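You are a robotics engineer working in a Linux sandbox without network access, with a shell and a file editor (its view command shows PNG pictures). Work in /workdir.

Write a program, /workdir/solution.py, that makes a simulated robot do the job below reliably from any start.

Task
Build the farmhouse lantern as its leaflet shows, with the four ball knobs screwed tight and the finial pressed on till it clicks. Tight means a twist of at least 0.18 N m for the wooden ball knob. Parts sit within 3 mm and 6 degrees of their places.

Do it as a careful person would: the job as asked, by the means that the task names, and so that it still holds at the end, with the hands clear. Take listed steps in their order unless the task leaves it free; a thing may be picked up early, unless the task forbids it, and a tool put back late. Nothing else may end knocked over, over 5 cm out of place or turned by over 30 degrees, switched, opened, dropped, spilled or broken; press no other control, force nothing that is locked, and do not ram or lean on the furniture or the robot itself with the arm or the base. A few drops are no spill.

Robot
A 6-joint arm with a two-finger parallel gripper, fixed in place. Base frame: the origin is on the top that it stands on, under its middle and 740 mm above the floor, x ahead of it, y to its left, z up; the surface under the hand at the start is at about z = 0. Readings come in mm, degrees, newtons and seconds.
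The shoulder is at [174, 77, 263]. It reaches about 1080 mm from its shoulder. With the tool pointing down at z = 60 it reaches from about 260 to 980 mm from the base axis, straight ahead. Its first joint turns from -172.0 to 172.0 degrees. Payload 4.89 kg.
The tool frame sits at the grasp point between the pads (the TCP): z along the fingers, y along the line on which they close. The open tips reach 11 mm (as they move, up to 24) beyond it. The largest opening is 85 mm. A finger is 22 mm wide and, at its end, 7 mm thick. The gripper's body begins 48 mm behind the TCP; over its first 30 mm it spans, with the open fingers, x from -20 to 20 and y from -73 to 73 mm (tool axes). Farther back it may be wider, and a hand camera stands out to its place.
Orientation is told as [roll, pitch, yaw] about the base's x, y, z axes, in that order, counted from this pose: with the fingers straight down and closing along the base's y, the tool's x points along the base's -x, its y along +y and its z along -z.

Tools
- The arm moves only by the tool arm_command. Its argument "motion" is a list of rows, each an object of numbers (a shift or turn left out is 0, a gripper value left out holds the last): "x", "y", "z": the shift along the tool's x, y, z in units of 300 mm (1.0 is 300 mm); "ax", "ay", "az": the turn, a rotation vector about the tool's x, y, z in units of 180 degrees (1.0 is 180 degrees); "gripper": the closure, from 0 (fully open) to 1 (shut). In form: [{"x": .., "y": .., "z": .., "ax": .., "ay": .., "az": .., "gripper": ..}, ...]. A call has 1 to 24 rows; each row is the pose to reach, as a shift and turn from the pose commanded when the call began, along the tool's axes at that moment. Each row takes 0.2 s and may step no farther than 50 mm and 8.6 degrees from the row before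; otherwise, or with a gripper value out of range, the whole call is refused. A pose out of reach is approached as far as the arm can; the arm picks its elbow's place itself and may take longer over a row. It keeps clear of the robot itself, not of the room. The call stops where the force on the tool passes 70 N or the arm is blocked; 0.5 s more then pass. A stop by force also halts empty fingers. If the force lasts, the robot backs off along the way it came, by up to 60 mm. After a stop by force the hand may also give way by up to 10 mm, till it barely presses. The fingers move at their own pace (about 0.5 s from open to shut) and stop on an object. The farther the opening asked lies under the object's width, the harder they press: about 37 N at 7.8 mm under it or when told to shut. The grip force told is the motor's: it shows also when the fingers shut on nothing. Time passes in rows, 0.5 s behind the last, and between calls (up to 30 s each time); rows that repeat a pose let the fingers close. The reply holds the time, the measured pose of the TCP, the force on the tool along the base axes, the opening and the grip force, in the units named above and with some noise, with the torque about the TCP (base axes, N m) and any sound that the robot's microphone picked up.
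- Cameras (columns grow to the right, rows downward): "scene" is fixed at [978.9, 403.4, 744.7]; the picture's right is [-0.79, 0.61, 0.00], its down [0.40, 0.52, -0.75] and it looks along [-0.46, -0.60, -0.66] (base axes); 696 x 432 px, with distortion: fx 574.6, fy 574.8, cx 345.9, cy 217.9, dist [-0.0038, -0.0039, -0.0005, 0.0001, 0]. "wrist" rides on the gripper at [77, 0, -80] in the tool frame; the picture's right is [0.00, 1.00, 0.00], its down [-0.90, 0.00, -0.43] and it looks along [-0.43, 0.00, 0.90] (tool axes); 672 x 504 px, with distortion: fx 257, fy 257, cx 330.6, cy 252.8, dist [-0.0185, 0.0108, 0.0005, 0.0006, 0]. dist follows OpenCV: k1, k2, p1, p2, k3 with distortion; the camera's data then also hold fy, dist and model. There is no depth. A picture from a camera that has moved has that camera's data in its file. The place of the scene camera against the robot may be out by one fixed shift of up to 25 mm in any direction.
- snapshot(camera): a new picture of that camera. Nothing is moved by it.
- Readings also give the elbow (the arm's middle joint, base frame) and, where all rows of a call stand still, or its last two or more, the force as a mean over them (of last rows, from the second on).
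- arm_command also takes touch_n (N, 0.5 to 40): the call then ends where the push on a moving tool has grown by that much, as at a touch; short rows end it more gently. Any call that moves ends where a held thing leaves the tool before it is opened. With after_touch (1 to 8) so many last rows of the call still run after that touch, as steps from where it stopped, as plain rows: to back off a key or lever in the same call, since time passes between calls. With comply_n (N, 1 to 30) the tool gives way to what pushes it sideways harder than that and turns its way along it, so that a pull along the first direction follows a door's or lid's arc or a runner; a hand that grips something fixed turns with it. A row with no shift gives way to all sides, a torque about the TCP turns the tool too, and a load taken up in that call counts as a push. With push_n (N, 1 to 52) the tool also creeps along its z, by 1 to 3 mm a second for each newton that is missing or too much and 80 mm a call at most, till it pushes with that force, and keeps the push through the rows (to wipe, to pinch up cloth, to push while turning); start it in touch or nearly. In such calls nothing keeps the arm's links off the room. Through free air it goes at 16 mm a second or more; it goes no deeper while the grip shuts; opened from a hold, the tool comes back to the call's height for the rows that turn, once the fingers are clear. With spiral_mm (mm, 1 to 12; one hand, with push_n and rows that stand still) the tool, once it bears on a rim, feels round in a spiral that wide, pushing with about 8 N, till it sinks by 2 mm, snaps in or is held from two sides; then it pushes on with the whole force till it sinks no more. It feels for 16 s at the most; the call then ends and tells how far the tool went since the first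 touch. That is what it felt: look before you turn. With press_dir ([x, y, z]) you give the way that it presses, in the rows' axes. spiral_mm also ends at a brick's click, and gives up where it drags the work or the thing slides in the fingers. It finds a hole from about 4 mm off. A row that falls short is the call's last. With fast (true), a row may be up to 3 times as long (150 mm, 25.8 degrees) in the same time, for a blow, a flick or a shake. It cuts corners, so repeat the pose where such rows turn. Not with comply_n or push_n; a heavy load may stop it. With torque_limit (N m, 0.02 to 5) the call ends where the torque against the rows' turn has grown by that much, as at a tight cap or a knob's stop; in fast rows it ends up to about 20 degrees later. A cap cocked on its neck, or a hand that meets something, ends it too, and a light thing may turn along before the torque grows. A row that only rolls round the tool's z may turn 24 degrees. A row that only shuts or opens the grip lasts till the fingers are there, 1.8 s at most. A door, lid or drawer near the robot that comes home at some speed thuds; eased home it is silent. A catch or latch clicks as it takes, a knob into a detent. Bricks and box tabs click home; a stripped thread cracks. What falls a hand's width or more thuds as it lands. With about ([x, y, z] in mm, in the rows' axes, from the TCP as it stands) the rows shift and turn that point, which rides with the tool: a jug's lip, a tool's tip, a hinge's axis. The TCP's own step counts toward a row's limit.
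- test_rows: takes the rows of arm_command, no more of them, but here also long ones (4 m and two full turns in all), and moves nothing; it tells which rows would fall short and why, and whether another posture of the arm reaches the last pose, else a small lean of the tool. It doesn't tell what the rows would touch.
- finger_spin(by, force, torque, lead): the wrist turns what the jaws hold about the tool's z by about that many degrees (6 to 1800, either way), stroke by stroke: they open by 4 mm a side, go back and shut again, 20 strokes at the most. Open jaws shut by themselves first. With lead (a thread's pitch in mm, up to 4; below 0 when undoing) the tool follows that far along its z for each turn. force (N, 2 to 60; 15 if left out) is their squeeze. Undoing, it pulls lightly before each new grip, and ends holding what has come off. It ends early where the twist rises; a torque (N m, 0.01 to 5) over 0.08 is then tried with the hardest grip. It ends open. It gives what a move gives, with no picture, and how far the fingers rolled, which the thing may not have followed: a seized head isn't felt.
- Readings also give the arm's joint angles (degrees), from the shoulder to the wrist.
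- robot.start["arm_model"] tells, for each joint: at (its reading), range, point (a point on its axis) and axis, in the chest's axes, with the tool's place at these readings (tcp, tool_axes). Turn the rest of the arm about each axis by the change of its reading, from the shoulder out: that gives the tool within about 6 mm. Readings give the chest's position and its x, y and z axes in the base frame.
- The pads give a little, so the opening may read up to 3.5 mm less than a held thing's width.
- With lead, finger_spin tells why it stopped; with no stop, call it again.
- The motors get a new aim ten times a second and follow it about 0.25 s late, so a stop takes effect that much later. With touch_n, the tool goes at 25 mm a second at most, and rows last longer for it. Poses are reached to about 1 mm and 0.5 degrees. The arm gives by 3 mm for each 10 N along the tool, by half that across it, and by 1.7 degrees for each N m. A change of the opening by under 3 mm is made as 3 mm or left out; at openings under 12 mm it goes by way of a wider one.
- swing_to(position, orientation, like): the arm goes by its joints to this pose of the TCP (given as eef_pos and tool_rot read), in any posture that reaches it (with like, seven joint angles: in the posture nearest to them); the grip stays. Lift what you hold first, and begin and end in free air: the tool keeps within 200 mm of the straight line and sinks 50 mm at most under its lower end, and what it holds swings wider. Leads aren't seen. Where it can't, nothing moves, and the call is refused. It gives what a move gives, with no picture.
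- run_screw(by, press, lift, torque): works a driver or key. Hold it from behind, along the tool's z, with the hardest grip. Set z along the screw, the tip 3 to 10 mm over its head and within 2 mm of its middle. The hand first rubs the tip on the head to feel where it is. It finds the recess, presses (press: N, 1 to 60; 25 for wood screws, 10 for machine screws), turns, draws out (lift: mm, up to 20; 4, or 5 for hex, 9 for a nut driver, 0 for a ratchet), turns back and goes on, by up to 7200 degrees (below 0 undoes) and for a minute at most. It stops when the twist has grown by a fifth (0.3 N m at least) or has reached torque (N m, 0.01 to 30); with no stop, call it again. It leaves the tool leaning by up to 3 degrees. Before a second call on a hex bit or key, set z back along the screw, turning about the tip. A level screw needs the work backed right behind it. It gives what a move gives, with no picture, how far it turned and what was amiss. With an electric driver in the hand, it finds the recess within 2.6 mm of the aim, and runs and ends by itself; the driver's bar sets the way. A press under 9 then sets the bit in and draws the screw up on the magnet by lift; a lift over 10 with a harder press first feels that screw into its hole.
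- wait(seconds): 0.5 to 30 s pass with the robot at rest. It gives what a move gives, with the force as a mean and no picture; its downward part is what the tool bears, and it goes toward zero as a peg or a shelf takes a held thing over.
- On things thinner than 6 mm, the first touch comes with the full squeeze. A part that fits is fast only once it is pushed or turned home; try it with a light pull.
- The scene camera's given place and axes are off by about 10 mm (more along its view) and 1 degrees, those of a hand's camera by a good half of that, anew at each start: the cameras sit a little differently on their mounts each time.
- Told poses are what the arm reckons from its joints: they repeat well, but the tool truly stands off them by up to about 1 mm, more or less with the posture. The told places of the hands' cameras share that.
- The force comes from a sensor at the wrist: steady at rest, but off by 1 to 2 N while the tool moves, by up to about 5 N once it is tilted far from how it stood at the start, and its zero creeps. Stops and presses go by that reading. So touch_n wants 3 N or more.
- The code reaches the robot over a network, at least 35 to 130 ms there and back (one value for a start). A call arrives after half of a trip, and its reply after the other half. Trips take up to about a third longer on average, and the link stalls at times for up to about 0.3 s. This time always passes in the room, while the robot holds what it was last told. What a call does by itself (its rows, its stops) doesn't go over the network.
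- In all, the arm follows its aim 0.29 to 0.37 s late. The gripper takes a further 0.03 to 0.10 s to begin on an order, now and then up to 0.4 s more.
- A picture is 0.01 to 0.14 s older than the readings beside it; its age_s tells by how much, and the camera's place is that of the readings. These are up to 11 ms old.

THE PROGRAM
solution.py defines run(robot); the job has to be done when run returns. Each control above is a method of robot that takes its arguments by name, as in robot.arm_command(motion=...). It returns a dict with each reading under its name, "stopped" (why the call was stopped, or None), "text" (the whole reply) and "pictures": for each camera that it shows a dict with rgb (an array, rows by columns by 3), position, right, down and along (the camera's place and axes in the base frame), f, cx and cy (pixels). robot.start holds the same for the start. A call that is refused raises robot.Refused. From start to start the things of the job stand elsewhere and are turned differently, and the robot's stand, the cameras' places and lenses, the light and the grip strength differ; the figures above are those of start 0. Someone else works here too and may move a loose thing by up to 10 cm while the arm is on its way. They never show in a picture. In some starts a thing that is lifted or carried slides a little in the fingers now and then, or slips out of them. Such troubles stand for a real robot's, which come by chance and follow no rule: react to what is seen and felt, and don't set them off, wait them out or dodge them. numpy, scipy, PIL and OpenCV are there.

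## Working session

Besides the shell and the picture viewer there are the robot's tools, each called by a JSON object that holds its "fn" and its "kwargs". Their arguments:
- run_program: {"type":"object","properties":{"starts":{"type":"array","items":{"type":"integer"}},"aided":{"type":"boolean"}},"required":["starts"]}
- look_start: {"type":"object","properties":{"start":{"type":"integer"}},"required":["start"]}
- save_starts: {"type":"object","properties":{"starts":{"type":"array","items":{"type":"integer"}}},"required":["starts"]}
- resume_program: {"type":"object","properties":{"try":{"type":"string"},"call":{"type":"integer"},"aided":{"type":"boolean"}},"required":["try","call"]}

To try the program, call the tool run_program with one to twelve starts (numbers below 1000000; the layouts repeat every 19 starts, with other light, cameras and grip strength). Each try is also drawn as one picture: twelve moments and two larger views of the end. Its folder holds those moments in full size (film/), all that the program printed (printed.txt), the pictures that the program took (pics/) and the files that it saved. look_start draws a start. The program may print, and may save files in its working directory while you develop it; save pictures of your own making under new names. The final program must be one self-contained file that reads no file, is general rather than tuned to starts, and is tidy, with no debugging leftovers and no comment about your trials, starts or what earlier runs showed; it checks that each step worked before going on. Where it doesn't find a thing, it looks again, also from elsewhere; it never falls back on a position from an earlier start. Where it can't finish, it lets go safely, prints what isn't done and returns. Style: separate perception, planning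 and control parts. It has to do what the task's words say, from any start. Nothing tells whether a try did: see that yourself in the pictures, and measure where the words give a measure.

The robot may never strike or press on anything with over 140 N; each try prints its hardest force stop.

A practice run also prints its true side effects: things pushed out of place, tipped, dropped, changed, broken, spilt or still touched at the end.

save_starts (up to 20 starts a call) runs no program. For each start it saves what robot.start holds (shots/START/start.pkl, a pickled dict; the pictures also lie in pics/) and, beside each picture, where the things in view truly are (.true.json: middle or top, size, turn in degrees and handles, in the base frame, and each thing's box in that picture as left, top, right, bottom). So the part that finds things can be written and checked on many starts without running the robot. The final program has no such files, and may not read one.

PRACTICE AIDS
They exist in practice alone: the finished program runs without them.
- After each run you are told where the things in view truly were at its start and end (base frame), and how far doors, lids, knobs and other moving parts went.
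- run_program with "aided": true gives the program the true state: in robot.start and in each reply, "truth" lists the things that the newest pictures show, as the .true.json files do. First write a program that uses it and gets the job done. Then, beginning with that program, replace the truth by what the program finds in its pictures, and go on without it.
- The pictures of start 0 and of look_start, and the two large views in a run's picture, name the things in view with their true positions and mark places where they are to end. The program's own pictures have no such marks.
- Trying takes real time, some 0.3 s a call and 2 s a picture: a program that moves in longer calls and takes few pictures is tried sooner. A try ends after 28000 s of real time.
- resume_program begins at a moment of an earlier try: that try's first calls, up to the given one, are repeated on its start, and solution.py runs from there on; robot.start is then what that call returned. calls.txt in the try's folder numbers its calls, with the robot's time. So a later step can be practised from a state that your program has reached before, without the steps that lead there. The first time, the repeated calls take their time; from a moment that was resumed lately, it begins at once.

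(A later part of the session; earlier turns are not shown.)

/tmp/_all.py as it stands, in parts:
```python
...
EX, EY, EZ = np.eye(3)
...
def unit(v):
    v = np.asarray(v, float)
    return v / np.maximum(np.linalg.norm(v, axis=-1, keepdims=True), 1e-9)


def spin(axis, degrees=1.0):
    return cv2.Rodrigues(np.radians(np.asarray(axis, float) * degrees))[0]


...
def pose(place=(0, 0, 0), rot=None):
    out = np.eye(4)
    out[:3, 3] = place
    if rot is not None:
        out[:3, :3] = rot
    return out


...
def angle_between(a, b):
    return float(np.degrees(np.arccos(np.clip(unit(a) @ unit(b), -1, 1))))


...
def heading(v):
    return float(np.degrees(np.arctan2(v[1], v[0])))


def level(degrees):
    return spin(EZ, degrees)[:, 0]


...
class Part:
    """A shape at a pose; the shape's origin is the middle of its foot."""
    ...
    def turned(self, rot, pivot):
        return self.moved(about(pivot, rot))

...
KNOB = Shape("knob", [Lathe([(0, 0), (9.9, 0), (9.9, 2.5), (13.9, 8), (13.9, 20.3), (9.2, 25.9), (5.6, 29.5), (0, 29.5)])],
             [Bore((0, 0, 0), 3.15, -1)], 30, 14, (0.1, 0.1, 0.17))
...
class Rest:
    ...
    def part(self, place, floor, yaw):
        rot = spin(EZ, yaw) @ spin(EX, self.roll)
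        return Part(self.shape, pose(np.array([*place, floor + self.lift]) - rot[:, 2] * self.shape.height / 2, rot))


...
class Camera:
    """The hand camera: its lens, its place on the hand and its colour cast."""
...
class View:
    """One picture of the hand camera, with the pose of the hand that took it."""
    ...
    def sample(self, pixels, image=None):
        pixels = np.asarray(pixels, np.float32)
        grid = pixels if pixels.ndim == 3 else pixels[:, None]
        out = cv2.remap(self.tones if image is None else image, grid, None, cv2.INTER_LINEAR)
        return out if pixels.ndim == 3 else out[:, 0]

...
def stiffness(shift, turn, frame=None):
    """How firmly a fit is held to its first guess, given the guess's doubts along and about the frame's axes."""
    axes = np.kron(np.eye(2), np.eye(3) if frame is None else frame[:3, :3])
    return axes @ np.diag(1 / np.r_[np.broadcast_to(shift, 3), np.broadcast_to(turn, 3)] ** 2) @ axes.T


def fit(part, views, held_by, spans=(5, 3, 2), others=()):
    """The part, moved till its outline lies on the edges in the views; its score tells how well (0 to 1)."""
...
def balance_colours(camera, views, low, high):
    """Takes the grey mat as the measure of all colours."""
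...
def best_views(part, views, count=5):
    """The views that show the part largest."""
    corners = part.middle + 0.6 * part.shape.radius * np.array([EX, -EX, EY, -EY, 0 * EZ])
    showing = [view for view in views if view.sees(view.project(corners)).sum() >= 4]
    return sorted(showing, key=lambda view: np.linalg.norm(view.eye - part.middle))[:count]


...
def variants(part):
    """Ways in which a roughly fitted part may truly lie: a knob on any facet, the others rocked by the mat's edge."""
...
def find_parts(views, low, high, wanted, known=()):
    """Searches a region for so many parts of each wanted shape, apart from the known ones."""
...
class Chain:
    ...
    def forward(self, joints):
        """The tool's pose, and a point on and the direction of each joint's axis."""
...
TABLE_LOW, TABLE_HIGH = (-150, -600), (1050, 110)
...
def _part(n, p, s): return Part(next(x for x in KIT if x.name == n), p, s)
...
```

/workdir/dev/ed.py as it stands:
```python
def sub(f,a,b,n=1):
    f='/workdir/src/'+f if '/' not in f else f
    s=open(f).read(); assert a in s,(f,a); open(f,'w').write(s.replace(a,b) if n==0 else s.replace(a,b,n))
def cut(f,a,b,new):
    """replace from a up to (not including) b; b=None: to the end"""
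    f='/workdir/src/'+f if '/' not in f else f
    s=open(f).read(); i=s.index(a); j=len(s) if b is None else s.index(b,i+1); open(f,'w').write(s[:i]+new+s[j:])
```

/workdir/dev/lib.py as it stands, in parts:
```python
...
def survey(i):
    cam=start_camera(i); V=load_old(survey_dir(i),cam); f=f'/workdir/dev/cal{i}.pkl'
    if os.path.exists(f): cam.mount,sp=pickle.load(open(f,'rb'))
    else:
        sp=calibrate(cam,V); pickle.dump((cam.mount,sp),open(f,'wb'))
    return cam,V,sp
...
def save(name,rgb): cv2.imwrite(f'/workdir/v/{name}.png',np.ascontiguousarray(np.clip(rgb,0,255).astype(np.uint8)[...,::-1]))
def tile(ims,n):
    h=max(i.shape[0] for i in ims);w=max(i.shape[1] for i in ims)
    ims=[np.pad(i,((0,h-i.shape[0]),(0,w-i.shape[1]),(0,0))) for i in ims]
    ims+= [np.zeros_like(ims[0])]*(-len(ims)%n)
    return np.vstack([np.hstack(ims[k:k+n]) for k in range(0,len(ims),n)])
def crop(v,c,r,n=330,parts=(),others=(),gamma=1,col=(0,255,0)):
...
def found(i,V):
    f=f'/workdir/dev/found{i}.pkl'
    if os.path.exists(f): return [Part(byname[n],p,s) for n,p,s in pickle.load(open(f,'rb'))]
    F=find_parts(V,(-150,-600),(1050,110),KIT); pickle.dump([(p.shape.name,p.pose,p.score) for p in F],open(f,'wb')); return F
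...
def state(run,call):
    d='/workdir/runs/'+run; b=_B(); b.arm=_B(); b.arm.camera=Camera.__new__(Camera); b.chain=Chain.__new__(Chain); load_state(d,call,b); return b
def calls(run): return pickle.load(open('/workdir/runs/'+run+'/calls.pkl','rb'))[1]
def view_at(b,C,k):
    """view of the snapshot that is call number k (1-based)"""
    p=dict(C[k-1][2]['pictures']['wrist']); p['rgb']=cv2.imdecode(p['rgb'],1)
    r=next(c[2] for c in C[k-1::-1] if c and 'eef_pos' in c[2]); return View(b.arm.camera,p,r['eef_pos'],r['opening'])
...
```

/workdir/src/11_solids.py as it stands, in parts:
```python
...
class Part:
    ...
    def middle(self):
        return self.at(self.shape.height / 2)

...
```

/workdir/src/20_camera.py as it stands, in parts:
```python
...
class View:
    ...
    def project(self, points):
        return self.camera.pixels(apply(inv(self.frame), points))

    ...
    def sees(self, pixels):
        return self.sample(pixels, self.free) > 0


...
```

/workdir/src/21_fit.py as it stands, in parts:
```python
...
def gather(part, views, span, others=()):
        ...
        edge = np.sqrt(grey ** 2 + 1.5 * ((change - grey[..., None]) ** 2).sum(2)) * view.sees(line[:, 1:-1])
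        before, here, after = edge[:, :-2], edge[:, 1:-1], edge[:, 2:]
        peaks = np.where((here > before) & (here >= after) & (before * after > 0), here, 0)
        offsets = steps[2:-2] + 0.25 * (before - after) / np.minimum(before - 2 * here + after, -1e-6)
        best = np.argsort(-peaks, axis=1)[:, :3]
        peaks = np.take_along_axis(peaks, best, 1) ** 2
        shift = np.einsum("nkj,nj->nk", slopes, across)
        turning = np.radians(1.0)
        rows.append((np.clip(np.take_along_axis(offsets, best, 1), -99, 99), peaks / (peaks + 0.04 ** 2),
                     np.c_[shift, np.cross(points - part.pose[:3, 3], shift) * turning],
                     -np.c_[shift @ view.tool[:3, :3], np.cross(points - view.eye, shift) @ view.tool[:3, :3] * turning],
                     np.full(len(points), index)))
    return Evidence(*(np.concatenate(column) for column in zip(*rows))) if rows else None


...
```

```bash
cd /workdir && cat > dev/t23.py <<'E'
exec(open('/workdir/dev/lib.py').read())
for run,ck,ks in (('021_start30',1120,(1201,1202,1220)),('021_start21',592,(970,971,974)),('021_start34',634,(679,))):
    C=calls(run); b=state(run,ck)
    for k in ks:
        r=C[k-1][2]
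        if 'joint angles' in r:
            J=np.delete(np.array(r['joint angles']),2); T,pts,ax=b.chain.forward(J)
            print(run,k,T[:3,3].round(),r['eef_pos'],r['tool_rot'],r['elbow'],pts[2:].round().tolist())
E
python dev/t23.py; grep -E "^\[(11[6-9].|12[0-3].)\] lantern" runs/021_start30/log.txt | cut -c1-200; ls runs/021_start30/film/
```

```text
021_start30 1201 [ 607. -283.  172.] [607.3, -282.8, 172.5] [32.0, -5.6, -125.9] [201.1, -103.1, 649.9] [[201.0, -104.0, 650.0], [370.0, -238.0, 323.0], [449.0, -139.0, 323.0], [553.0, -229.0, 292.0]]
021_start30 1202 [ 607. -283.  172.] [607.1, -282.6, 171.7] [31.9, -5.6, -125.9] [201.1, -104.0, 649.9] [[201.0, -104.0, 650.0], [370.0, -238.0, 323.0], [449.0, -139.0, 323.0], [553.0, -229.0, 292.0]]
021_start30 1220 [ 606. -284.  176.] [606.4, -284.0, 176.6] [33.6, -3.9, -129.2] [200.0, -103.1, 651.0] [[200.0, -103.0, 651.0], [367.0, -236.0, 322.0], [446.0, -137.0, 322.0], [551.0, -228.0, 294.0]]
021_start21 971 [ 637. -161.  171.] [637.7, -161.1, 170.2] [28.4, -22.9, -99.1] [228.2, -64.9, 647.9] [[227.0, -65.0, 648.0], [410.0, -145.0, 311.0], [460.0, -28.0, 311.0], [578.0, -103.0, 286.0]]
021_start21 974 [ 638. -335.  170.] [638.9, -335.3, 169.9] [26.0, 25.8, -87.4] [198.0, -180.1, 623.0] [[197.0, -180.0, 623.0], [375.0, -428.0, 377.0], [479.0, -354.0, 377.0], [579.0, -393.0, 285.0]]
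021_start34 679 [ 656. -311.   82.] [656.3, -311.0, 81.7] [0.0, -49.9, -89.9] [356.2, -128.0, 539.9] [[356.0, -128.0, 540.0], [521.0, -204.0, 193.0], [574.0, -89.0, 193.0], [656.0, -203.0, 173.0]]
[1196] lantern base [ 381.2 -250.3   97.4] tilt 0.1 hd 1.1 sc 0.72 -> base [ 381.1 -251.    97.4] tilt 0.2 hd 0.8 sc 0.71 4
[1215] lantern base [ 381.1 -251.    97.4] tilt 0.2 hd 0.8 sc 0.71 -> base [ 381.1 -251.    97.5] tilt 0.1 hd 0.8 sc 0.72 4
[1234] lantern base [ 381.1 -251.    97.5] tilt 0.1 hd 0.8 sc 0.72 -> base [ 381.  -251.1   97.3] tilt 0.2 hd 0.8 sc 0.72 4
00_0s.png
01_76s.png
02_132s.png
03_238s.png
04_373s.png
05_575s.png
06_832s.png
07_1026s.png
08_1288s.png
09_1816s.png
10_2304s.png
11_2743s.png
```

```bash
cd /workdir && grep -E "TROUBLE|=====.*(knob|finial)" runs/021_start36/log.txt | cut -c1-100; sed -n 1,26p runs/021_start36/log.txt | grep -E "^knob|^finial"; grep -E "examine knob|look about" runs/021_start36/log.txt | sed 's/  */ /g' | cut -c1-170 | sed -n 1,40p
```

```text
[288] TROUBLE the rail was missed
[436] ===== 15 knob [ 50.  50. 166.] clock 659.4
[467] ===== 16 knob [-50.  50. 166.] clock 851.1
[499] ===== 17 knob [-50. -50. 166.] clock 1055.8
[602] ===== 18 knob [ 50. -50. 166.] clock 1328.0
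[735] TROUBLE no knob was found
[872] ===== 19 finial [  0.   0. 206.] clock 1810.2
[918] TROUBLE the arm was stopped: stopped in row 3: the held thing left the tool; the commanded pos
[1062] TROUBLE no finial was found
[1210] TROUBLE no finial was found
[1361] TROUBLE no finial was found
[1509] TROUBLE no finial was found
[1658] TROUBLE no finial was found
[1823] TROUBLE no finial was found
[1971] TROUBLE no finial was found
[314] look about [658.45 -1.27 0. ] ['rail [717.1 -21.5 7. ] tilt 1.1 hd 38.9 sc 0.80']
[445] examine knob [ 785.1 -200.4 22. ] tilt 0.0 hd -0.0 sc 0.60 -> knob [ 784.2 -200.5 23.9] tilt 0.0 hd 0.0 sc 0.52 3
[476] examine knob [ 816.9 -424.1 24.1] tilt 0.0 hd 0.0 sc 0.52 -> knob [ 817.3 -424.8 23.6] tilt 0.0 hd 0.0 sc 0.51 3
[511] look about [ 817.28 -424.83 0. ] []
[523] look about [ 800. -480. 9.] []
[535] look about [ 800. -260. 9.] []
[547] look about [ 540. -480. 9.] []
[559] look about [ 540. -260. 9.] []
[571] look about [800. -40. 9.] ['knob [762.8 -27.1 11. ] tilt 0.0 hd -0.0 sc 0.32']
[580] examine knob [762.8 -27.1 11. ] tilt 0.0 hd -0.0 sc 0.32 -> knob [762. -32.1 15.7] tilt 0.0 hd -0.0 sc 0.33 3
[614] look about [761.99 -32.06 0. ] []
[626] look about [800. -40. 9.] []
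[638] look about [540. -40. 9.] []
[650] look about [ 800. -260. 9.] []
[662] look about [ 540. -260. 9.] []
[674] look about [ 800. -480. 9.] []
[687] look about [280. -40. 9.] []
[699] look about [ 540. -480. 9.] []
[711] look about [ 280. -260. 9.] []
[723] look about [ 280. -480. 9.] []
[735] look about [ 30. -480. 9.] []
[761] look about [761.99 -32.06 0. ] []
[773] look about [800. -40. 9.] []
[785] look about [540. -40. 9.] []
[797] look about [ 800. -260. 9.] ['knob [ 933. -377.8 10.5] tilt 95.0 hd 49.3 sc 0.32']
[806] examine knob [ 933. -377.8 10.5] tilt 95.0 hd 49.3 sc 0.32 -> knob [ 935.4 -378. 10.7] tilt 94.8 hd 4.9 sc 0.30 3
[828] examine knob [ 727.5 -245.5 22.9] tilt 90.0 hd 30.0 sc 1.00 -> knob [ 728.3 -249.5 23.2] tilt 90.3 hd 29.6 sc 0.67 3
[850] examine knob [ 727.5 -245.5 24. ] tilt 0.0 hd 0.0 sc 1.00 -> knob [ 727.7 -245.4 23.6] tilt 0.0 hd -0.0 sc 0.59 3
[942] look about [ 677.28 -371.41 0. ] []
[954] look about [ 800. -480. 9.] []
[966] look about [ 800. -260. 9.] []
[978] look about [ 540. -480. 9.] []
[990] look about [ 540. -260. 9.] []
[1002] look about [800. -40. 9.] []
[1014] look about [540. -40. 9.] []
[1026] look about [ 280. -480. 9.] ['finial [ 426.2 -632.6 12.6] tilt 0.0 hd -0.0 sc 0.32']
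[1038] look about [ 280. -260. 9.] []
[1050] look about [280. -40. 9.] []
[1062] look about [ 30. -480. 9.] []
[1088] look about [ 677.28 -371.41 0. ] []
```

```bash
cd /workdir && cat > dev/t24.py <<'E'
exec(open('/workdir/dev/lib.py').read())
run='021_start36';C=calls(run);b=state(run,436)
ks=[k+1 for k,c in enumerate(C) if c[0]=='snapshot']
ims=[]
for P,rng in (((762,-32,15),(1,30)),((762,-32,15),(560,581)),((935,-378,14),(1,30)),((935,-378,14),(790,807))):
    V=[view_at(b,C,k) for k in ks if rng[0]<=k<=rng[1]]
    V=sorted([v for v in V if v.sees(v.project(np.array([P],float)))[0]],key=lambda v:np.linalg.norm(v.eye-P))[:5]
    ims+=[crop(v,P,45,280) for v in V]+[np.zeros((280,280,3),'u1')]*(5-len(V))
save('a',tile(ims,5))
E
python dev/t24.py; sed -n 1,129p src/11_solids.py; sed -n 1,90p src/20_camera.py
```

```text
class Lathe:
    """A turned solid about an upright axis; its profile (radius, height) runs from the foot's middle to the top's."""

    def __init__(self, profile, at=(0.0, 0.0), spacing=2.0):
        self.profile = np.array(profile, float)
        self.at = np.array([*at, 0.0])
        self.spacing = spacing
        self.runs = np.diff(self.profile, axis=0)
        self.normals = unit(self.runs)[:, ::-1] * (1, -1)

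    def distance(self, points):
        local = points - self.at
        flat = np.stack([np.hypot(local[..., 0], local[..., 1]), local[..., 2]], -1)[..., None, :] - self.profile[:-1]
        share = np.clip((flat * self.runs).sum(-1) / (self.runs ** 2).sum(-1), 0, 1)
        gap = np.linalg.norm(flat - share[..., None] * self.runs, axis=-1).min(-1)
        rise = flat[..., 1] / np.where(self.runs[:, 1] == 0, 1e-9, self.runs[:, 1])
        crossings = ((rise >= 0) & (rise < 1) & (flat[..., 0] < rise * self.runs[:, 0])).sum(-1)
        return np.where(crossings % 2 == 1, -gap, gap)

    def surface(self, spacing):
        rings = [start + run * share for start, run in zip(self.profile, self.runs)
                 for share in np.arange(0, 1, spacing / np.linalg.norm(run))]
        return self.at + [(radius * np.cos(angle), radius * np.sin(angle), height) for radius, height in rings
                          for angle in np.linspace(0, 2 * np.pi, int(6.3 * radius / spacing) + 2)[1:]]

    def edges(self, eye):
        """Points and tangents of the outline and the sharp rims, as seen from the eye."""
        eye = eye - self.at
        reach, bearing = np.hypot(*eye[:2]), np.arctan2(eye[1], eye[0])
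        points, tangents = [], []
        for start, run, normal in zip(self.profile, self.runs, self.normals):
            cosine = (start[0] - normal[1] / normal[0] * (eye[2] - start[1])) / reach if abs(normal[0]) > 0.1 else 2.0
            if abs(cosine) < 0.98:
                count = int(np.clip(np.linalg.norm(run) / self.spacing, 1, 30))
                line = start + run * ((np.arange(count) + 0.5) / count)[:, None]
                for angle in bearing + np.arccos(cosine) * np.array([-1, 1]):
                    plane = np.array([[np.cos(angle), np.sin(angle), 0], EZ])
                    points.append(line @ plane)
                    tangents.append(np.tile(unit(run) @ plane, (count, 1)))
        for (radius, height), below, above in zip(self.profile[1:], self.normals, self.normals[1:]):
            if below[0] * above[1] - below[1] * above[0] <= 0 or radius < 1:
                continue
            angles = np.linspace(0, 2 * np.pi, int(np.clip(6.3 * radius / self.spacing, 12, 48)), endpoint=False)
            out = np.c_[np.cos(angles), np.sin(angles), 0 * angles]
            facing = [n[0] * (out @ eye - radius) + n[1] * (eye[2] - height) > 0 for n in (below, above)]
            shown = facing[0] | facing[1] if below @ above < 0.4 else facing[0] ^ facing[1]
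            points.append((radius * out + height * EZ)[shown])
            tangents.append(np.cross(EZ, out)[shown])
        return np.vstack(points) + self.at, np.vstack(tangents)


class Block:
    """A box, or a box that narrows upwards."""

    def __init__(self, foot, low, high, top=None, spacing=4.0):
        signs = np.array([(1, 1), (-1, 1), (-1, -1), (1, -1)]) / 2
        self.corners = np.vstack([np.c_[signs * foot, [low] * 4], np.c_[signs * (top or foot), [high] * 4]])
        faces = [(3, 2, 1, 0), (4, 5, 6, 7)] + [(k, (k + 1) % 4, 4 + (k + 1) % 4, 4 + k) for k in range(4)]
        self.faces = corners = self.corners[np.array(faces)]
        self.normals = unit(np.cross(corners[:, 1] - corners[:, 0], corners[:, 2] - corners[:, 1]))
        self.offsets = (self.normals * corners[:, 0]).sum(1)
        points, tangents, sides = [], [], []
        for (i, first), (j, second) in itertools.combinations(enumerate(faces), 2):
            shared = sorted(set(first) & set(second))
            if len(shared) == 2:
                a, b = self.corners[shared]
                count = max(int(np.linalg.norm(b - a) / spacing), 1)
                points += list(a + (b - a) * ((np.arange(count) + 0.5) / count)[:, None])
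                tangents += [unit(b - a)] * count
                sides += [(i, j)] * count
        self.points, self.tangents, self.sides = np.array(points), np.array(tangents), np.array(sides)

    def distance(self, points):
        beyond = points @ self.normals.T - self.offsets
        return np.linalg.norm(np.maximum(beyond, 0), axis=-1) + np.minimum(beyond.max(-1), 0)

    def surface(self, spacing):
        def count(a, b):
            return int(np.linalg.norm(b - a) / spacing) + 2

        return np.vstack([np.linspace(*np.linspace((a, d), (b, c), count(a, b), axis=1), count(a, d)).reshape(-1, 3)
                          for a, b, c, d in self.faces])

    def edges(self, eye):
        shown = (self.normals @ eye > self.offsets)[self.sides].any(1)
        return self.points[shown], self.tangents[shown]


class Bore:
    """The mouth of a hole in a level face that looks up (+1) or down (-1)."""

    def __init__(self, place, radius, facing):
        angles = np.linspace(0, 2 * np.pi, 20, endpoint=False)
        out = np.c_[np.cos(angles), np.sin(angles), 0 * angles]
        self.place, self.facing = np.array(place, float), facing
        self.points, self.tangents = self.place + radius * out, np.cross(EZ, out)

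    def edges(self, eye):
        count = len(self.points) if unit(eye - self.place)[2] * self.facing > 0.25 else 0
        return self.points[:count], self.tangents[:count]


@dataclass(eq=False)
class Shape:
    name: str
    solids: list
    bores: list
    height: float
    radius: float
    tone: tuple               # as View.tones gives it

    def surface(self):
        return np.vstack([solid.surface(4.0) for solid in self.solids])

    def resembles(self, tones):
        return np.nan_to_num(np.exp(-0.5 * (((tones - self.tone) / (0.35, 0.07, 0.07)) ** 2).sum(-1)))

    def distance(self, points):
        return np.min([solid.distance(points) for solid in self.solids], axis=0)

    def edges(self, eye):
        points, tangents = zip(*(piece.edges(eye) for piece in self.solids + self.bores))
        return np.vstack(points), np.vstack(tangents)


class Assembly(Shape):


# ======================================================================================================================
# Perception
# ======================================================================================================================

class Camera:
    """The hand camera: its lens, its place on the hand and its colour cast."""

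    def __init__(self, picture, tool):
        self.focal = np.array([picture["f"], picture.get("fy", picture["f"])], float)
        self.centre = np.array([picture["cx"], picture["cy"]], float)
        self.dist = np.array(picture.get("dist", np.zeros(5)), float)
        self.size = np.array(picture["rgb"].shape[1::-1])
        self.told_mount = pose(CAMERA_PLACE, tool[:3, :3].T @ self.told_axes(picture))
        self.mount = self.told_mount
        self.cast = np.zeros(3, np.float32)

    @staticmethod
    def told_axes(picture):
        return Rotation.from_matrix(np.c_[picture["right"], picture["down"], picture["along"]]).as_matrix()

    def pixels(self, local):
        """Pixels of points given in the camera's frame; those out of its field go far outside the picture."""
        xy = local[..., :2] / np.maximum(local[..., 2:], 1e-3)
        xy = np.clip(xy, -2.5, 2.5)
        x, y = xy[..., 0], xy[..., 1]
        k1, k2, p1, p2, k3 = self.dist
        r2 = x * x + y * y
        gain = 1 + r2 * (k1 + r2 * (k2 + r2 * k3))
        bent = np.stack([x * gain + 2 * p1 * x * y + p2 * (r2 + 2 * x * x),
                         y * gain + p1 * (r2 + 2 * y * y) + 2 * p2 * x * y], -1)
        return bent * self.focal + self.centre

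    def rays(self, pixels):
        matrix = np.array([[self.focal[0], 0, self.centre[0]], [0, self.focal[1], self.centre[1]], [0, 0, 1]])
        xy = cv2.undistortPoints(np.asarray(pixels, float).reshape(-1, 1, 2), matrix, self.dist)[:, 0]
        return np.c_[xy, np.ones(len(xy))]


class View:
    """One picture of the hand camera, with the pose of the hand that took it."""

    def __init__(self, camera, picture, place, opening):
        self.camera = camera
        self.rgb = np.ascontiguousarray(picture["rgb"])
        self.tool = pose(place, camera.told_axes(picture) @ camera.told_mount[:3, :3].T)
        self.opening = opening
        self.smooth = cv2.GaussianBlur(self.rgb.astype(np.float32), (0, 0), 0.6)
        self._free = self._tones = None

    def refresh(self):
        self._free = self._tones = None

    @property
    def frame(self):
        return self.tool @ self.camera.mount

    @property
    def eye(self):
        return self.frame[:3, 3]

    def project(self, points):
        return self.camera.pixels(apply(inv(self.frame), points))

    def rays(self, pixels):
        return unit(self.camera.rays(pixels) @ self.frame[:3, :3].T)

    @property
    def tones(self):
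        """Log brightness, redness and yellowness, freed of the colour cast."""
        if self._tones is None:
            log = np.log(self.smooth + 12.0) - self.camera.cast
            r, g, b = log[..., 0], log[..., 1], log[..., 2]
            self._tones = np.dstack([(r + g + b) / 3, r - g, g - b])
        return self._tones

    @property
    def free(self):
        """1 where the picture is not hidden by the hand itself."""
        if self._free is None:
            mask = np.ones(self.rgb.shape[:2], np.uint8)
            for block in finger_blocks(self.opening):
                outline = self.camera.pixels(apply(inv(self.camera.mount), block))
                cv2.fillConvexPoly(mask, cv2.convexHull(np.round(outline).astype(np.int32)), 0)
            mask[[0, -1]] = mask[:, [0, -1]] = 0
            self._free = cv2.erode(mask, np.ones((5, 5), np.uint8))
        return self._free

    def sample(self, pixels, image=None):
```

View /workdir/v/a.png

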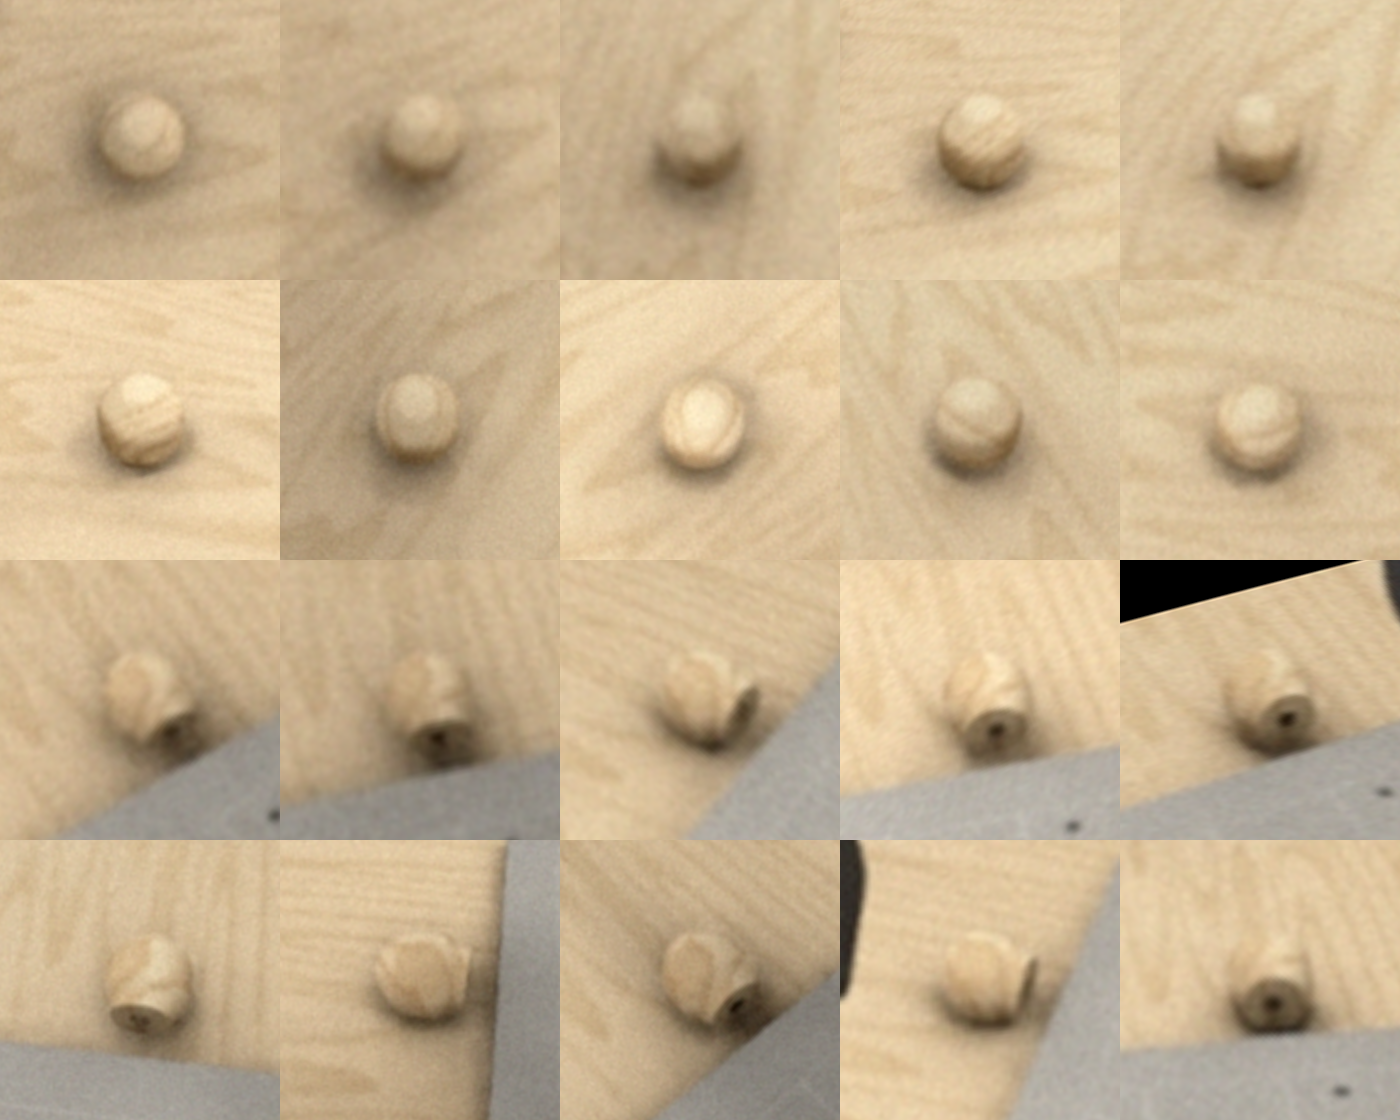

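```bash
cd /workdir
sed -n 90,149p src/20_camera.py; cat src/23_fixtures.py; python - <<'E'
exec(open('/workdir/dev/lib.py').read())
for i in range(19):
    print(i,[(*p[1][:2,3].round().astype(int).tolist(),round(p[2],2)) for p in pickle.load(open(f'/workdir/dev/found{i}.pkl','rb')) if p[0]=='knob'])
E
```

```text
    def sample(self, pixels, image=None):
        pixels = np.asarray(pixels, np.float32)
        grid = pixels if pixels.ndim == 3 else pixels[:, None]
        out = cv2.remap(self.tones if image is None else image, grid, None, cv2.INTER_LINEAR)
        return out if pixels.ndim == 3 else out[:, 0]

    def sees(self, pixels):
        return self.sample(pixels, self.free) > 0


def matched_rays(views):
    """Pairs of rays (in the camera's frame) that see the same speck of the room in two views."""
    sift = cv2.SIFT_create(1200, contrastThreshold=0.012, enable_precise_upscale=True)
    found = []
    for view in views:
        mask = cv2.erode(view.free, np.ones((41, 41), np.uint8))
        marks, looks = sift.detectAndCompute(cv2.cvtColor(view.rgb, cv2.COLOR_RGB2GRAY), mask)
        found.append((view.camera.rays([m.pt for m in marks]), looks) if len(marks) > 8 else None)
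    matcher, pairs = cv2.BFMatcher(), []
    for i, j in itertools.combinations(range(len(views)), 2):
        if found[i] and found[j]:
            for best, second in matcher.knnMatch(found[i][1], found[j][1], k=2):
                if best.distance < 0.72 * second.distance:
                    pairs.append((i, j, *found[i][0][best.queryIdx], *found[j][0][best.trainIdx]))
    return np.array(pairs).reshape(-1, 8)


def calibrate(camera, views):
    """Finds where the camera truly sits on the hand; gives the specks that it located on the way."""
    pairs = matched_rays(views)
    tools = np.array([view.tool for view in views])

    def meet(step, pairs):
        frames = tools @ nudged(camera.told_mount, step)
        first, second = frames[pairs[:, 0].astype(int)], frames[pairs[:, 1].astype(int)]
        a = np.einsum("nij,nj->ni", first[:, :3, :3], pairs[:, 2:5])
        b = np.einsum("nij,nj->ni", second[:, :3, :3], pairs[:, 5:8])
        across, apart = np.cross(a, b), second[:, :3, 3] - first[:, :3, 3]
        square = (across ** 2).sum(1) + 1e-12
        far_a = (np.cross(apart, b) * across).sum(1) / square
        far_b = (np.cross(apart, a) * across).sum(1) / square
        miss = (apart * across).sum(1) / np.sqrt(square) / (np.hypot(far_a, far_b) + 1e-6) * camera.focal[0]
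        return miss, first[:, :3, 3] + far_a[:, None] * a

    miss, specks = meet(np.zeros(6), pairs)
    pairs = pairs[(abs(miss) < 16) & (specks[:, 2] > -50) & (specks[:, 2] < 280)]
    if len(pairs) < 60:
        raise Trouble("the hand camera could not be calibrated")
    step = np.zeros(6)
    for scale in (4.0, 1.2, 0.35):
        step = least_squares(lambda s: meet(s, pairs)[0], step, loss="cauchy", f_scale=scale).x
    miss, specks = meet(step, pairs)
    on_table = pairs[(abs(miss) < 0.6) & (abs(specks[:, 2]) < 4.5)]
    step = least_squares(lambda s: np.r_[meet(s, pairs)[0], 0.1 * meet(s, on_table)[1][:, 2]], step,
                         loss="cauchy", f_scale=0.35).x
    camera.mount = nudged(camera.told_mount, step)
    for view in views:
        view.refresh()
    miss, specks = meet(step, pairs)
    return specks[abs(miss) < 0.6]


class Fixtures:
    """What stands on the table besides the kit: the mat, the leaflet and any other clutter."""
    CLUTTER_HEIGHT, LEAFLET_HEIGHT = 45.0, 310.0

    def __init__(self, chart, specks, large_parts):
        self.chart = chart
        tones = chart.tones(10.0)
        seen = np.isfinite(tones[..., 0])
        tones = np.nan_to_num(tones)
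        floor = np.dstack([chart.grid, np.full(seen.shape, FLOORS[1])])
        for part in large_parts:
            seen &= part.distance(floor) > 15
        self.mat_frame, self.mat_half = self.find_mat(seen & (abs(tones + (0.3, 0, 0)) < (0.45, 0.05, 0.08)).all(2))
        odd = seen & (abs(tones[..., 1:] - TABLE_TONE[1:]) > 0.075).any(2) & (self.inside_mat(floor) < -4)
        odd = cv2.morphologyEx(odd.astype(np.uint8), cv2.MORPH_CLOSE, np.ones((7, 7)))
        self.clutter = cv2.morphologyEx(odd, cv2.MORPH_OPEN, np.ones((31, 31))) > 0
        leaflet = self.find_leaflet(specks)
        tops = floor[::4, ::4][self.clutter[::4, ::4]]
        if len(leaflet):
            tops = tops[np.linalg.norm(tops[:, None, :2] - leaflet[::7, :2], axis=2).min(1) > 25]
        mat = Block(2 * self.mat_half, 0, FLOORS[1]).surface(4.0)
        self.points = np.vstack([leaflet, apply(self.mat_frame, mat[mat[:, 2] == FLOORS[1]])]
                                + [tops * (1, 1, 0) + z * EZ for z in (20, self.CLUTTER_HEIGHT)])

    def find_mat(self, grey):
        """The rectangle of the large grey patches: its frame and its half sides."""
        labels, _ = ndimage.label(cv2.morphologyEx(grey.astype(np.uint8), cv2.MORPH_OPEN, np.ones((11, 11))))
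        cells = self.chart.grid[(labels > 0) & (np.bincount(labels.ravel())[labels] > 8000)]
        bins = np.arange(-1500, 1500, 0.5)

        def profiles(yaw):
            return [ndimage.gaussian_filter1d(np.histogram(along, bins)[0].astype(float), 4)
                    for along in (cells @ spin(EZ, yaw)[:2, :2]).T]

        yaw = max(np.arange(-45, 45, 0.5), key=lambda angle: sum((np.diff(p) ** 2).sum() for p in profiles(angle)))
        limits = np.array([bins[np.flatnonzero(p > 0.15 * p.max())[[0, -1]]] for p in profiles(yaw)])
        return pose(rot=spin(EZ, yaw)) @ pose((*limits.mean(1), 0)), np.diff(limits)[:, 0] / 2

    def find_leaflet(self, specks):
        """Points on the leaning leaflet, from the plane of the specks on it and from its foot in the chart."""
        specks = specks[(specks[:, 2] > 25) & self.clutter[self.chart.cell(specks)]]
        if len(specks) < 20:
            return np.zeros((0, 3))
        triples = specks[np.random.default_rng(0).integers(len(specks), size=(400, 3))]
        normals = unit(np.cross(triples[:, 1] - triples[:, 0], triples[:, 2] - triples[:, 0]))
        agree = abs(specks @ normals.T - (normals * triples[:, 0]).sum(1)) < 3
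        specks = specks[agree[:, np.argmax(agree.sum(0) * (abs(normals[:, 2]) < 0.7) * normals.any(1))]]
        middle = specks.mean(0)
        normal = np.linalg.svd(specks - middle, full_matrices=False)[2][2]
        along = unit(np.cross(EZ, normal))
        up = np.cross(normal, along) / np.cross(normal, along)[2]
        line = middle - up * middle[2] + np.arange(-350, 351, 5.0)[:, None] * along
        covered = self.clutter[self.chart.cell(line + 20 * unit(up * (1, 1, 0)))]
        covered[len(line) // 2] = True
        line = line[max(np.argmax(covered) - 1, 0):len(line) - np.argmax(covered[::-1]) + 1]
        return (line[:, None] + np.arange(0, self.LEAFLET_HEIGHT, 5.0)[:, None] * up).reshape(-1, 3)

    def inside_mat(self, points):
        return (self.mat_half - abs(apply(inv(self.mat_frame), points)[..., :2])).min(-1)

    def floor(self, points):
        return np.where(self.inside_mat(points) > 0, FLOORS[1], FLOORS[0])
0 [(731, -424, 0.61), (613, -209, 0.58), (858, -440, 0.57), (745, -214, 0.55)]
1 [(780, -363, 0.61), (705, -228, 0.49), (605, -55, 0.39), (735, -502, 0.36)]
2 [(811, -192, 0.59), (755, -437, 0.48), (742, -139, 0.47), (837, -453, 0.35)]
3 [(821, -261, 0.61), (667, -196, 0.6), (799, -362, 0.58), (744, -153, 0.54)]
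4 [(826, -432, 0.67), (578, -61, 0.49), (681, -16, 0.48), (892, -277, 0.47)]
5 [(834, -158, 0.59), (787, -352, 0.57), (782, -198, 0.5), (858, -313, 0.39)]
6 [(832, -311, 0.7), (847, -405, 0.67), (802, -148, 0.64), (895, -233, 0.53)]
7 [(834, -197, 0.61), (711, -267, 0.58), (813, -465, 0.48), (563, 7, 0.47)]
8 [(623, -170, 0.66), (656, -236, 0.62), (833, -451, 0.57), (853, -156, 0.45)]
9 [(763, -163, 0.6), (818, -253, 0.59), (796, -438, 0.52), (582, -77, 0.41)]
10 [(780, -425, 0.58), (838, -247, 0.54), (608, -72, 0.36), (705, -37, 0.34)]
11 [(794, -188, 0.53), (760, -475, 0.51), (807, -390, 0.51), (580, -107, 0.46)]
12 [(809, -412, 0.65), (817, -295, 0.65), (744, -119, 0.59), (805, -96, 0.41)]
13 [(779, -220, 0.58), (851, -155, 0.48), (578, -14, 0.41), (797, -458, 0.4)]
14 [(771, -369, 0.59), (713, -243, 0.53), (527, 4, 0.41), (823, -216, 0.41)]
15 [(734, -353, 0.6), (835, -203, 0.53), (732, -212, 0.5)]
16 [(702, -387, 0.6), (752, -229, 0.5), (676, -482, 0.5), (597, -30, 0.4)]
17 [(815, -423, 0.49), (784, -199, 0.4), (760, -32, 0.33), (931, -377, 0.31)]
18 [(810, -165, 0.64), (795, -242, 0.61), (856, -369, 0.57), (883, -164, 0.34)]
```

```bash
cd /workdir && export OMP_NUM_THREADS=1 OPENBLAS_NUM_THREADS=1 && python - <<'E'
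exec(open('dev/ed.py').read())
sub('11_solids.py','''    tone: tuple               # as View.tones gives it
''','''    tone: tuple               # as View.tones gives it
    contrast: float = 0.04    # an edge of this strength counts half
''')
sub('21_fit.py','peaks / (peaks + 0.04 ** 2)','peaks / (peaks + part.shape.contrast ** 2)')
E
cat > dev/t25.py <<'E'
exec(open('/workdir/dev/lib.py').read())
def load(name):
    if name.isdigit():
        i=int(name); cam,V,sp=survey(i); balance_colours(cam,V,TABLE_LOW,TABLE_HIGH); return i,V,[p for p in found(i,V) if p.shape is not KNOB]
    C=calls(name); b=state(name,min(int(re.search(r'ck(\d+)',f)[1]) for f in glob.glob(f'runs/{name}/ck[0-9]*.pkl')))
    V=[view_at(b,C,k+1) for k,c in enumerate(C[:32]) if c[0]=='snapshot'][:14]
    return int(name.split('start')[1])%19,V,[p for p in b.room.parts if p.shape is not KNOB]
def true_knobs(i):
    T=[_part(*p).middle[:2] for p in pickle.load(open(f'/workdir/dev/found{i}.pkl','rb')) if p[0]=='knob']
    return np.array(T+([(781,-499)] if i==15 else []))
if __name__=='__main__':
  for name in sys.argv[1:]:
    i,V,known=load(name); T=true_knobs(i); out=[]
    for c in (0.04,0.025,0.015):
        KNOB.contrast=c
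        F=find_parts(V,TABLE_LOW,TABLE_HIGH,{KNOB:7},known)
        ok=[np.linalg.norm(T-p.middle[:2],axis=1).min()<15 for p in F]
        out.append(' '.join('%d'%(100*p.score)+('' if o else 'x') for p,o in zip(F,ok)).ljust(26))
    print(name.ljust(12),' | '.join(out),flush=True)
E
(python dev/t25.py 1 2 5 10 13 14 15 17 18 > /tmp/a.txt &  python dev/t25.py 021_start36 021_start34 021_start21 021_start30 021_start37 021_start35 018_start1 018_start5 018_start12 > /tmp/b.txt; wait; cat /tmp/a.txt /tmp/b.txt)
```

```text
1            60 48 38 35                | 66 54 48 45                | 69 58 56 52 39x 32x 32x   
2            59 48 46 34                | 64 55 54 41 30x            | 67 59 58 46 36x           
5            59 57 50 39                | 64 62 55 47 36x            | 66 65 58 52 43x 34x       
10           58 53 36 34 30x            | 65 61 47 43 35x            | 67 65 56 50 40x 31x       
13           57 48 40 40 30x            | 62 57 51 47 37x            | 65 63 58 52 45x 35x 31x   
14           58 53 41 40 34x            | 64 58 51 50 36x 33x        | 68 60 56 54 40x 37x 33x   
15           60 53 49                   | 65 59 55 35                | 68 63 57 43               
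17           49 39 32 30                | 56 45 42 37                | 60 51 50 42 36x 36x 34x   
18           63 60 56 34 31x            | 68 65 64 42 35x            | 71 70 67 48 38x 34x 31x   
021_start36  46 46                      | 52 52 35 34 32x 31x        | 54 54 45 40x 40x 39 36x   
021_start34  66 60 52 38                | 70 66 58 48 33x            | 72 69 60 55 37x 36x 30x   
021_start21  67 59 57 50 30x            | 70 66 65 57 38x            | 72 70 68 62 41x 34x 31x   
021_start30  54 49 49 42 35x            | 58 57 57 53 37x 30x        | 63 63 62 61 40x 39x 35x   
021_start37  61 61 57 48 30x            | 66 65 65 55 33x 32x        | 69 68 67 62 38x 37x 35x   
021_start35  58 52 46 40 36x 32x        | 63 56 56 51 45x 39x        | 66 63 59 59 48x 47x 37x   
018_start1   60 49 39 36                | 66 55 49 44                | 69 57 57 51 35x 35x 34x   
018_start5   58 57 52 38                | 63 63 55 46                | 66 66 57 53 33x 32x 31x   
018_start12  66 62 59 43                | 71 68 67 53 35x            | 73 73 70 57 42x 35x       
```

```bash
cd /workdir && export OMP_NUM_THREADS=1 OPENBLAS_NUM_THREADS=1 && cat > dev/t26.py <<'E'
__name__='x'
exec(open('/workdir/dev/t25.py').read())
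def shade(part,views):
    out=[]
    foot=part.middle-14.5*EZ
    ring=np.array([level(a) for a in range(0,360,10)])
    for v in views:
        near,far=foot+14*ring,foot+30*ring
        open_=np.linalg.norm(np.cross(unit(near-v.eye),part.middle-v.eye),axis=1)>15.5
        a,b=v.project(near),v.project(far); ok=open_&v.sees(a)&v.sees(b)
        out+=list((v.sample(b)-v.sample(a))[ok,0])
    return np.percentile(out,[25,50]) if out else np.zeros(2)
KNOB.contrast=0.02
for name in sys.argv[1:]:
    i,V,known=load(name); T=true_knobs(i)
    F=find_parts(V,TABLE_LOW,TABLE_HIGH,{KNOB:9},known)
    ok=[np.linalg.norm(T-p.middle[:2],axis=1).min()<15 for p in F]
    print(name.ljust(12),' '.join('%d'%(100*p.score)+('' if o else 'x')+'(%d,%d z%d)'%(*(100*shade(p,best_views(p,V))),p.middle[2]) for p,o in zip(F,ok)),flush=True)
E
(python dev/t26.py 1 2 5 10 13 14 15 17 18 > /tmp/a.txt &  python dev/t26.py 021_start36 021_start34 021_start21 021_start30 021_start37 021_start35 018_start1 018_start5 018_start12 > /tmp/b.txt; wait; cat /tmp/a.txt /tmp/b.txt)
```

```text
1            68(27,31 z23) 56(30,34 z22) 52(23,27 z14) 47(9,14 z7) 35x(-9,-1 z8) 34x(-8,0 z13) 30x(-3,2 z18)
2            65(33,37 z22) 57(28,32 z23) 57(18,22 z23) 44(21,26 z22) 32x(6,18 z19)
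5            65(30,34 z21) 63(21,27 z22) 56(31,37 z21) 50(23,31 z20) 40x(5,13 z26)
10           66(22,25 z23) 63(31,35 z22) 51(22,31 z15) 47(15,18 z8) 37x(11,22 z17)
13           64(29,34 z22) 60(29,34 z22) 54(18,25 z15) 50(20,24 z22) 40x(7,22 z21)
14           67(24,29 z23) 59(28,33 z22) 54(18,21 z14) 53(26,31 z16) 37x(9,22 z19) 37x(-9,9 z29) 30x(-17,0 z13)
15           67(20,27 z22) 61(28,37 z21) 56(28,32 z21) 40(24,33 z14)
17           58(19,25 z25) 47(28,32 z24) 46(24,28 z18) 38(31,40 z19)
18           69(28,32 z23) 68(22,33 z22) 67(29,34 z22) 46(11,19 z6) 34x(13,17 z9)
021_start36  54(21,26 z23) 53(30,35 z22) 39(13,22 z16) 35(29,36 z8) 35x(-3,3 z19) 34x(-45,-6 z16) 32x(-1,3 z19)
021_start34  72(23,27 z23) 68(32,37 z22) 59(29,32 z22) 53(13,26 z13) 36x(10,15 z12) 32x(-2,3 z19) 30x(-2,0 z17)
021_start21  72(34,39 z23) 68(30,34 z24) 67(20,23 z23) 60(22,29 z23) 38x(17,30 z23) 36x(3,5 z12) 32x(-9,2 z15) 32x(0,3 z17) 30x(-45,0 z7)
021_start30  61(25,30 z22) 60(21,26 z13) 59(21,27 z23) 56(28,35 z18) 38x(-7,6 z29) 34x(-10,-1 z22) 34x(-16,-7 z23) 31x(-4,0 z10) 30x(1,6 z27)
021_start37  68(24,31 z23) 67(26,31 z23) 67(28,33 z22) 59(26,31 z16) 37x(-13,-6 z24) 36x(8,15 z10) 30x(-14,-8 z13) 30x(-4,3 z19)
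021_start35  65(19,23 z22) 59(21,27 z14) 58(26,32 z22) 54(27,32 z14) 48x(-28,-1 z8) 44x(7,19 z28) 33x(-6,4 z13) 32x(-3,1 z12) 31x(-21,0 z15)
018_start1   68(26,31 z24) 56(30,33 z22) 52(25,28 z14) 48(10,16 z8) 31x(-8,0 z13) 31x(-13,-7 z26)
018_start5   64(20,26 z22) 64(30,35 z22) 57(31,38 z22) 49(25,32 z21) 34x(14,19 z12) 30x(0,2 z20)
018_start12  72(23,27 z23) 71(31,35 z14) 69(30,33 z23) 56(32,39 z12) 38x(-16,0 z11) 31x(0,3 z10)
```

```bash
cd /workdir && export OMP_NUM_THREADS=1 OPENBLAS_NUM_THREADS=1 && cat > dev/t27.py <<'E'
exec(open('/workdir/dev/lib.py').read())
# close-ups of knobs on the table
cases=[]
for d in sorted(glob.glob('runs/018_*')+glob.glob('runs/021_*')):
    run=d[5:]; C=None; seen=set()
    cks=sorted(int(re.search(r'ck(\d+)',f)[1]) for f in glob.glob(f'runs/{run}/ck[0-9]*.pkl'))
    for l in open(d+'/log.txt'):
        m=re.match(r'\[(\d+)\] examine knob \[(.*?)\] tilt (\S+) hd (\S+) .* -> (.*) (\d)$',l)
        if m and (float(m[2].split()[2])<20.5):
            k,n=int(m[1]),int(m[6]); P=np.array(m[2].split(),float)
            if tuple((P[:2]/30).round()) in seen or n!=3: continue
            seen.add(tuple((P[:2]/30).round())); C=C or calls(run); b=state(run,max(c for c in cks if c<k))
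            ks=[j+1 for j in range(k) if C[j][0]=='snapshot'][-n:]
            cases.append((run,k,P,float(m[3]),float(m[4]),m[5],b.arm.camera.__dict__,[(dict(C[j-1][2]['pictures']['wrist']),next(c[2] for c in C[j-1::-1] if 'eef_pos' in c[2])) for j in ks]))
pickle.dump(cases,open('dev/knobcases.pkl','wb'))
for c in cases: print(c[:6])
E
python dev/t27.py
```

```text
('018_start1', 469, array([605.6, -54.7,  13.5]), 0.0, -0.0, 'knob [605.5 -55.3  14.7] tilt 0.0 hd -0.0 sc 0.33')
('018_start1', 500, array([ 732.9, -500.7,   10.6]), 0.0, -0.0, 'knob [ 730.8 -501.    14.4] tilt 90.6 hd -83.2 sc 0.46')
('018_start12', 509, array([ 744.6, -103.8,   14.1]), 91.3, 90.2, 'knob [ 744.3 -103.7   13.7] tilt 89.8 hd 89.3 sc 0.50')
('018_start12', 564, array([ 804.1, -110.9,   12.6]), 89.2, -95.6, 'knob [ 803.7 -108.9   13.9] tilt 89.9 hd 88.1 sc 0.61')
('021_start30', 1009, array([ 580. , -105.7,   16.5]), 0.0, 0.0, 'knob [ 581.1 -106.4   16.8] tilt 0.0 hd 0.0 sc 0.44')
('021_start30', 1054, array([ 761.2, -488.6,   14.2]), 90.9, -85.8, 'knob [ 761.8 -488.8   14.3] tilt 90.2 hd -83.9 sc 0.53')
('021_start34', 643, array([ 780.5, -499.8,   13.5]), 0.0, 0.0, 'knob [ 780.8 -499.6   14.1] tilt 89.7 hd -95.8 sc 0.51')
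('021_start36', 580, array([762.8, -27.1,  11. ]), 0.0, -0.0, 'knob [762.  -32.1  15.7] tilt 0.0 hd -0.0 sc 0.33')
('021_start36', 806, array([ 933. , -377.8,   10.5]), 95.0, 49.3, 'knob [ 935.4 -378.    10.7] tilt 94.8 hd 4.9 sc 0.30')
```

```bash
cd /workdir && export OMP_NUM_THREADS=1 OPENBLAS_NUM_THREADS=1 && cat > dev/t28.py <<'E'
exec(open('/workdir/dev/lib.py').read())
cases=pickle.load(open('dev/knobcases.pkl','rb')); ims=[]
for run,k,P,tilt,hd,old,cam,pics in cases:
    camera=Camera.__new__(Camera); camera.__dict__.update(cam)
    V=[View(camera,{**p,'rgb':cv2.imdecode(p['rgb'],1)},r['eef_pos'],r['opening']) for p,r in pics]
    part=Part(KNOB,pose(P-15*EZ)).turned(spin(EZ,hd)@spin(EY,tilt),P)
    out=[]
    for c in (0.04,0.02):
        KNOB.contrast=c
        rough=fit(part,V,stiffness(4,2),(10,5,3))
        F=sorted((fit(g,V,stiffness(4,5),(6,3,2)) for g in variants(rough)),key=lambda o:-o.score)
        b=F[0]; rival=next(o for o in F if angle_between(o.axis,b.axis)>25)
        out.append('%s t%.0f h%.0f %.2f (%.0f/%.0f %.2f)'%(b.middle.round(1),b.tilt,heading(b.axis),b.score,rival.tilt,heading(rival.axis),rival.score))
    print(run,k,' | '.join(out))
    ims+=[crop(v,b.middle,25,220,[b]) for v in V]
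save('a',tile(ims,9))
E
python dev/t28.py
```

```text
018_start1 469 [605.7 -55.3  14.7] t3 h-61 0.34 (52/90 0.32) | [605.9 -55.3  14.9] t4 h-42 0.49 (51/5 0.48)
018_start1 500 [ 730.8 -501.    14.4] t90 h-83 0.46 (54/-90 0.34) | [ 730.8 -501.    14.4] t91 h-83 0.61 (50/87 0.48)
018_start12 509 [ 744.3 -103.7   13.7] t90 h89 0.51 (2/-5 0.47) | [ 744.3 -103.7   13.6] t90 h89 0.62 (2/0 0.58)
018_start12 564 [ 803.7 -108.9   13.9] t90 h88 0.61 (60/90 0.53) | [ 803.7 -108.9   13.8] t90 h88 0.71 (61/91 0.63)
021_start30 1009 [ 581.3 -107.8   12.6] t53 h147 0.44 (4/76 0.44) | [ 581.3 -107.7   12.7] t53 h147 0.54 (3/52 0.53)
021_start30 1054 [ 761.8 -488.8   14.3] t90 h-84 0.57 (55/-86 0.44) | [ 761.8 -488.8   14.3] t90 h-84 0.68 (55/-85 0.56)
021_start34 643 [ 780.8 -499.6   14. ] t90 h-96 0.57 (49/57 0.40) | [ 780.8 -499.6   14.1] t90 h-96 0.69 (49/56 0.53)
021_start36 580 [762.  -32.1  15.7] t1 h-107 0.33 (53/92 0.32) | [762.  -32.1  15.7] t1 h-104 0.47 (53/91 0.47)
021_start36 806 [ 934.2 -378.9   11.9] t4 h92 0.32 (95/5 0.32) | [ 934.2 -379.    11.8] t4 h83 0.45 (85/126 0.45)
```

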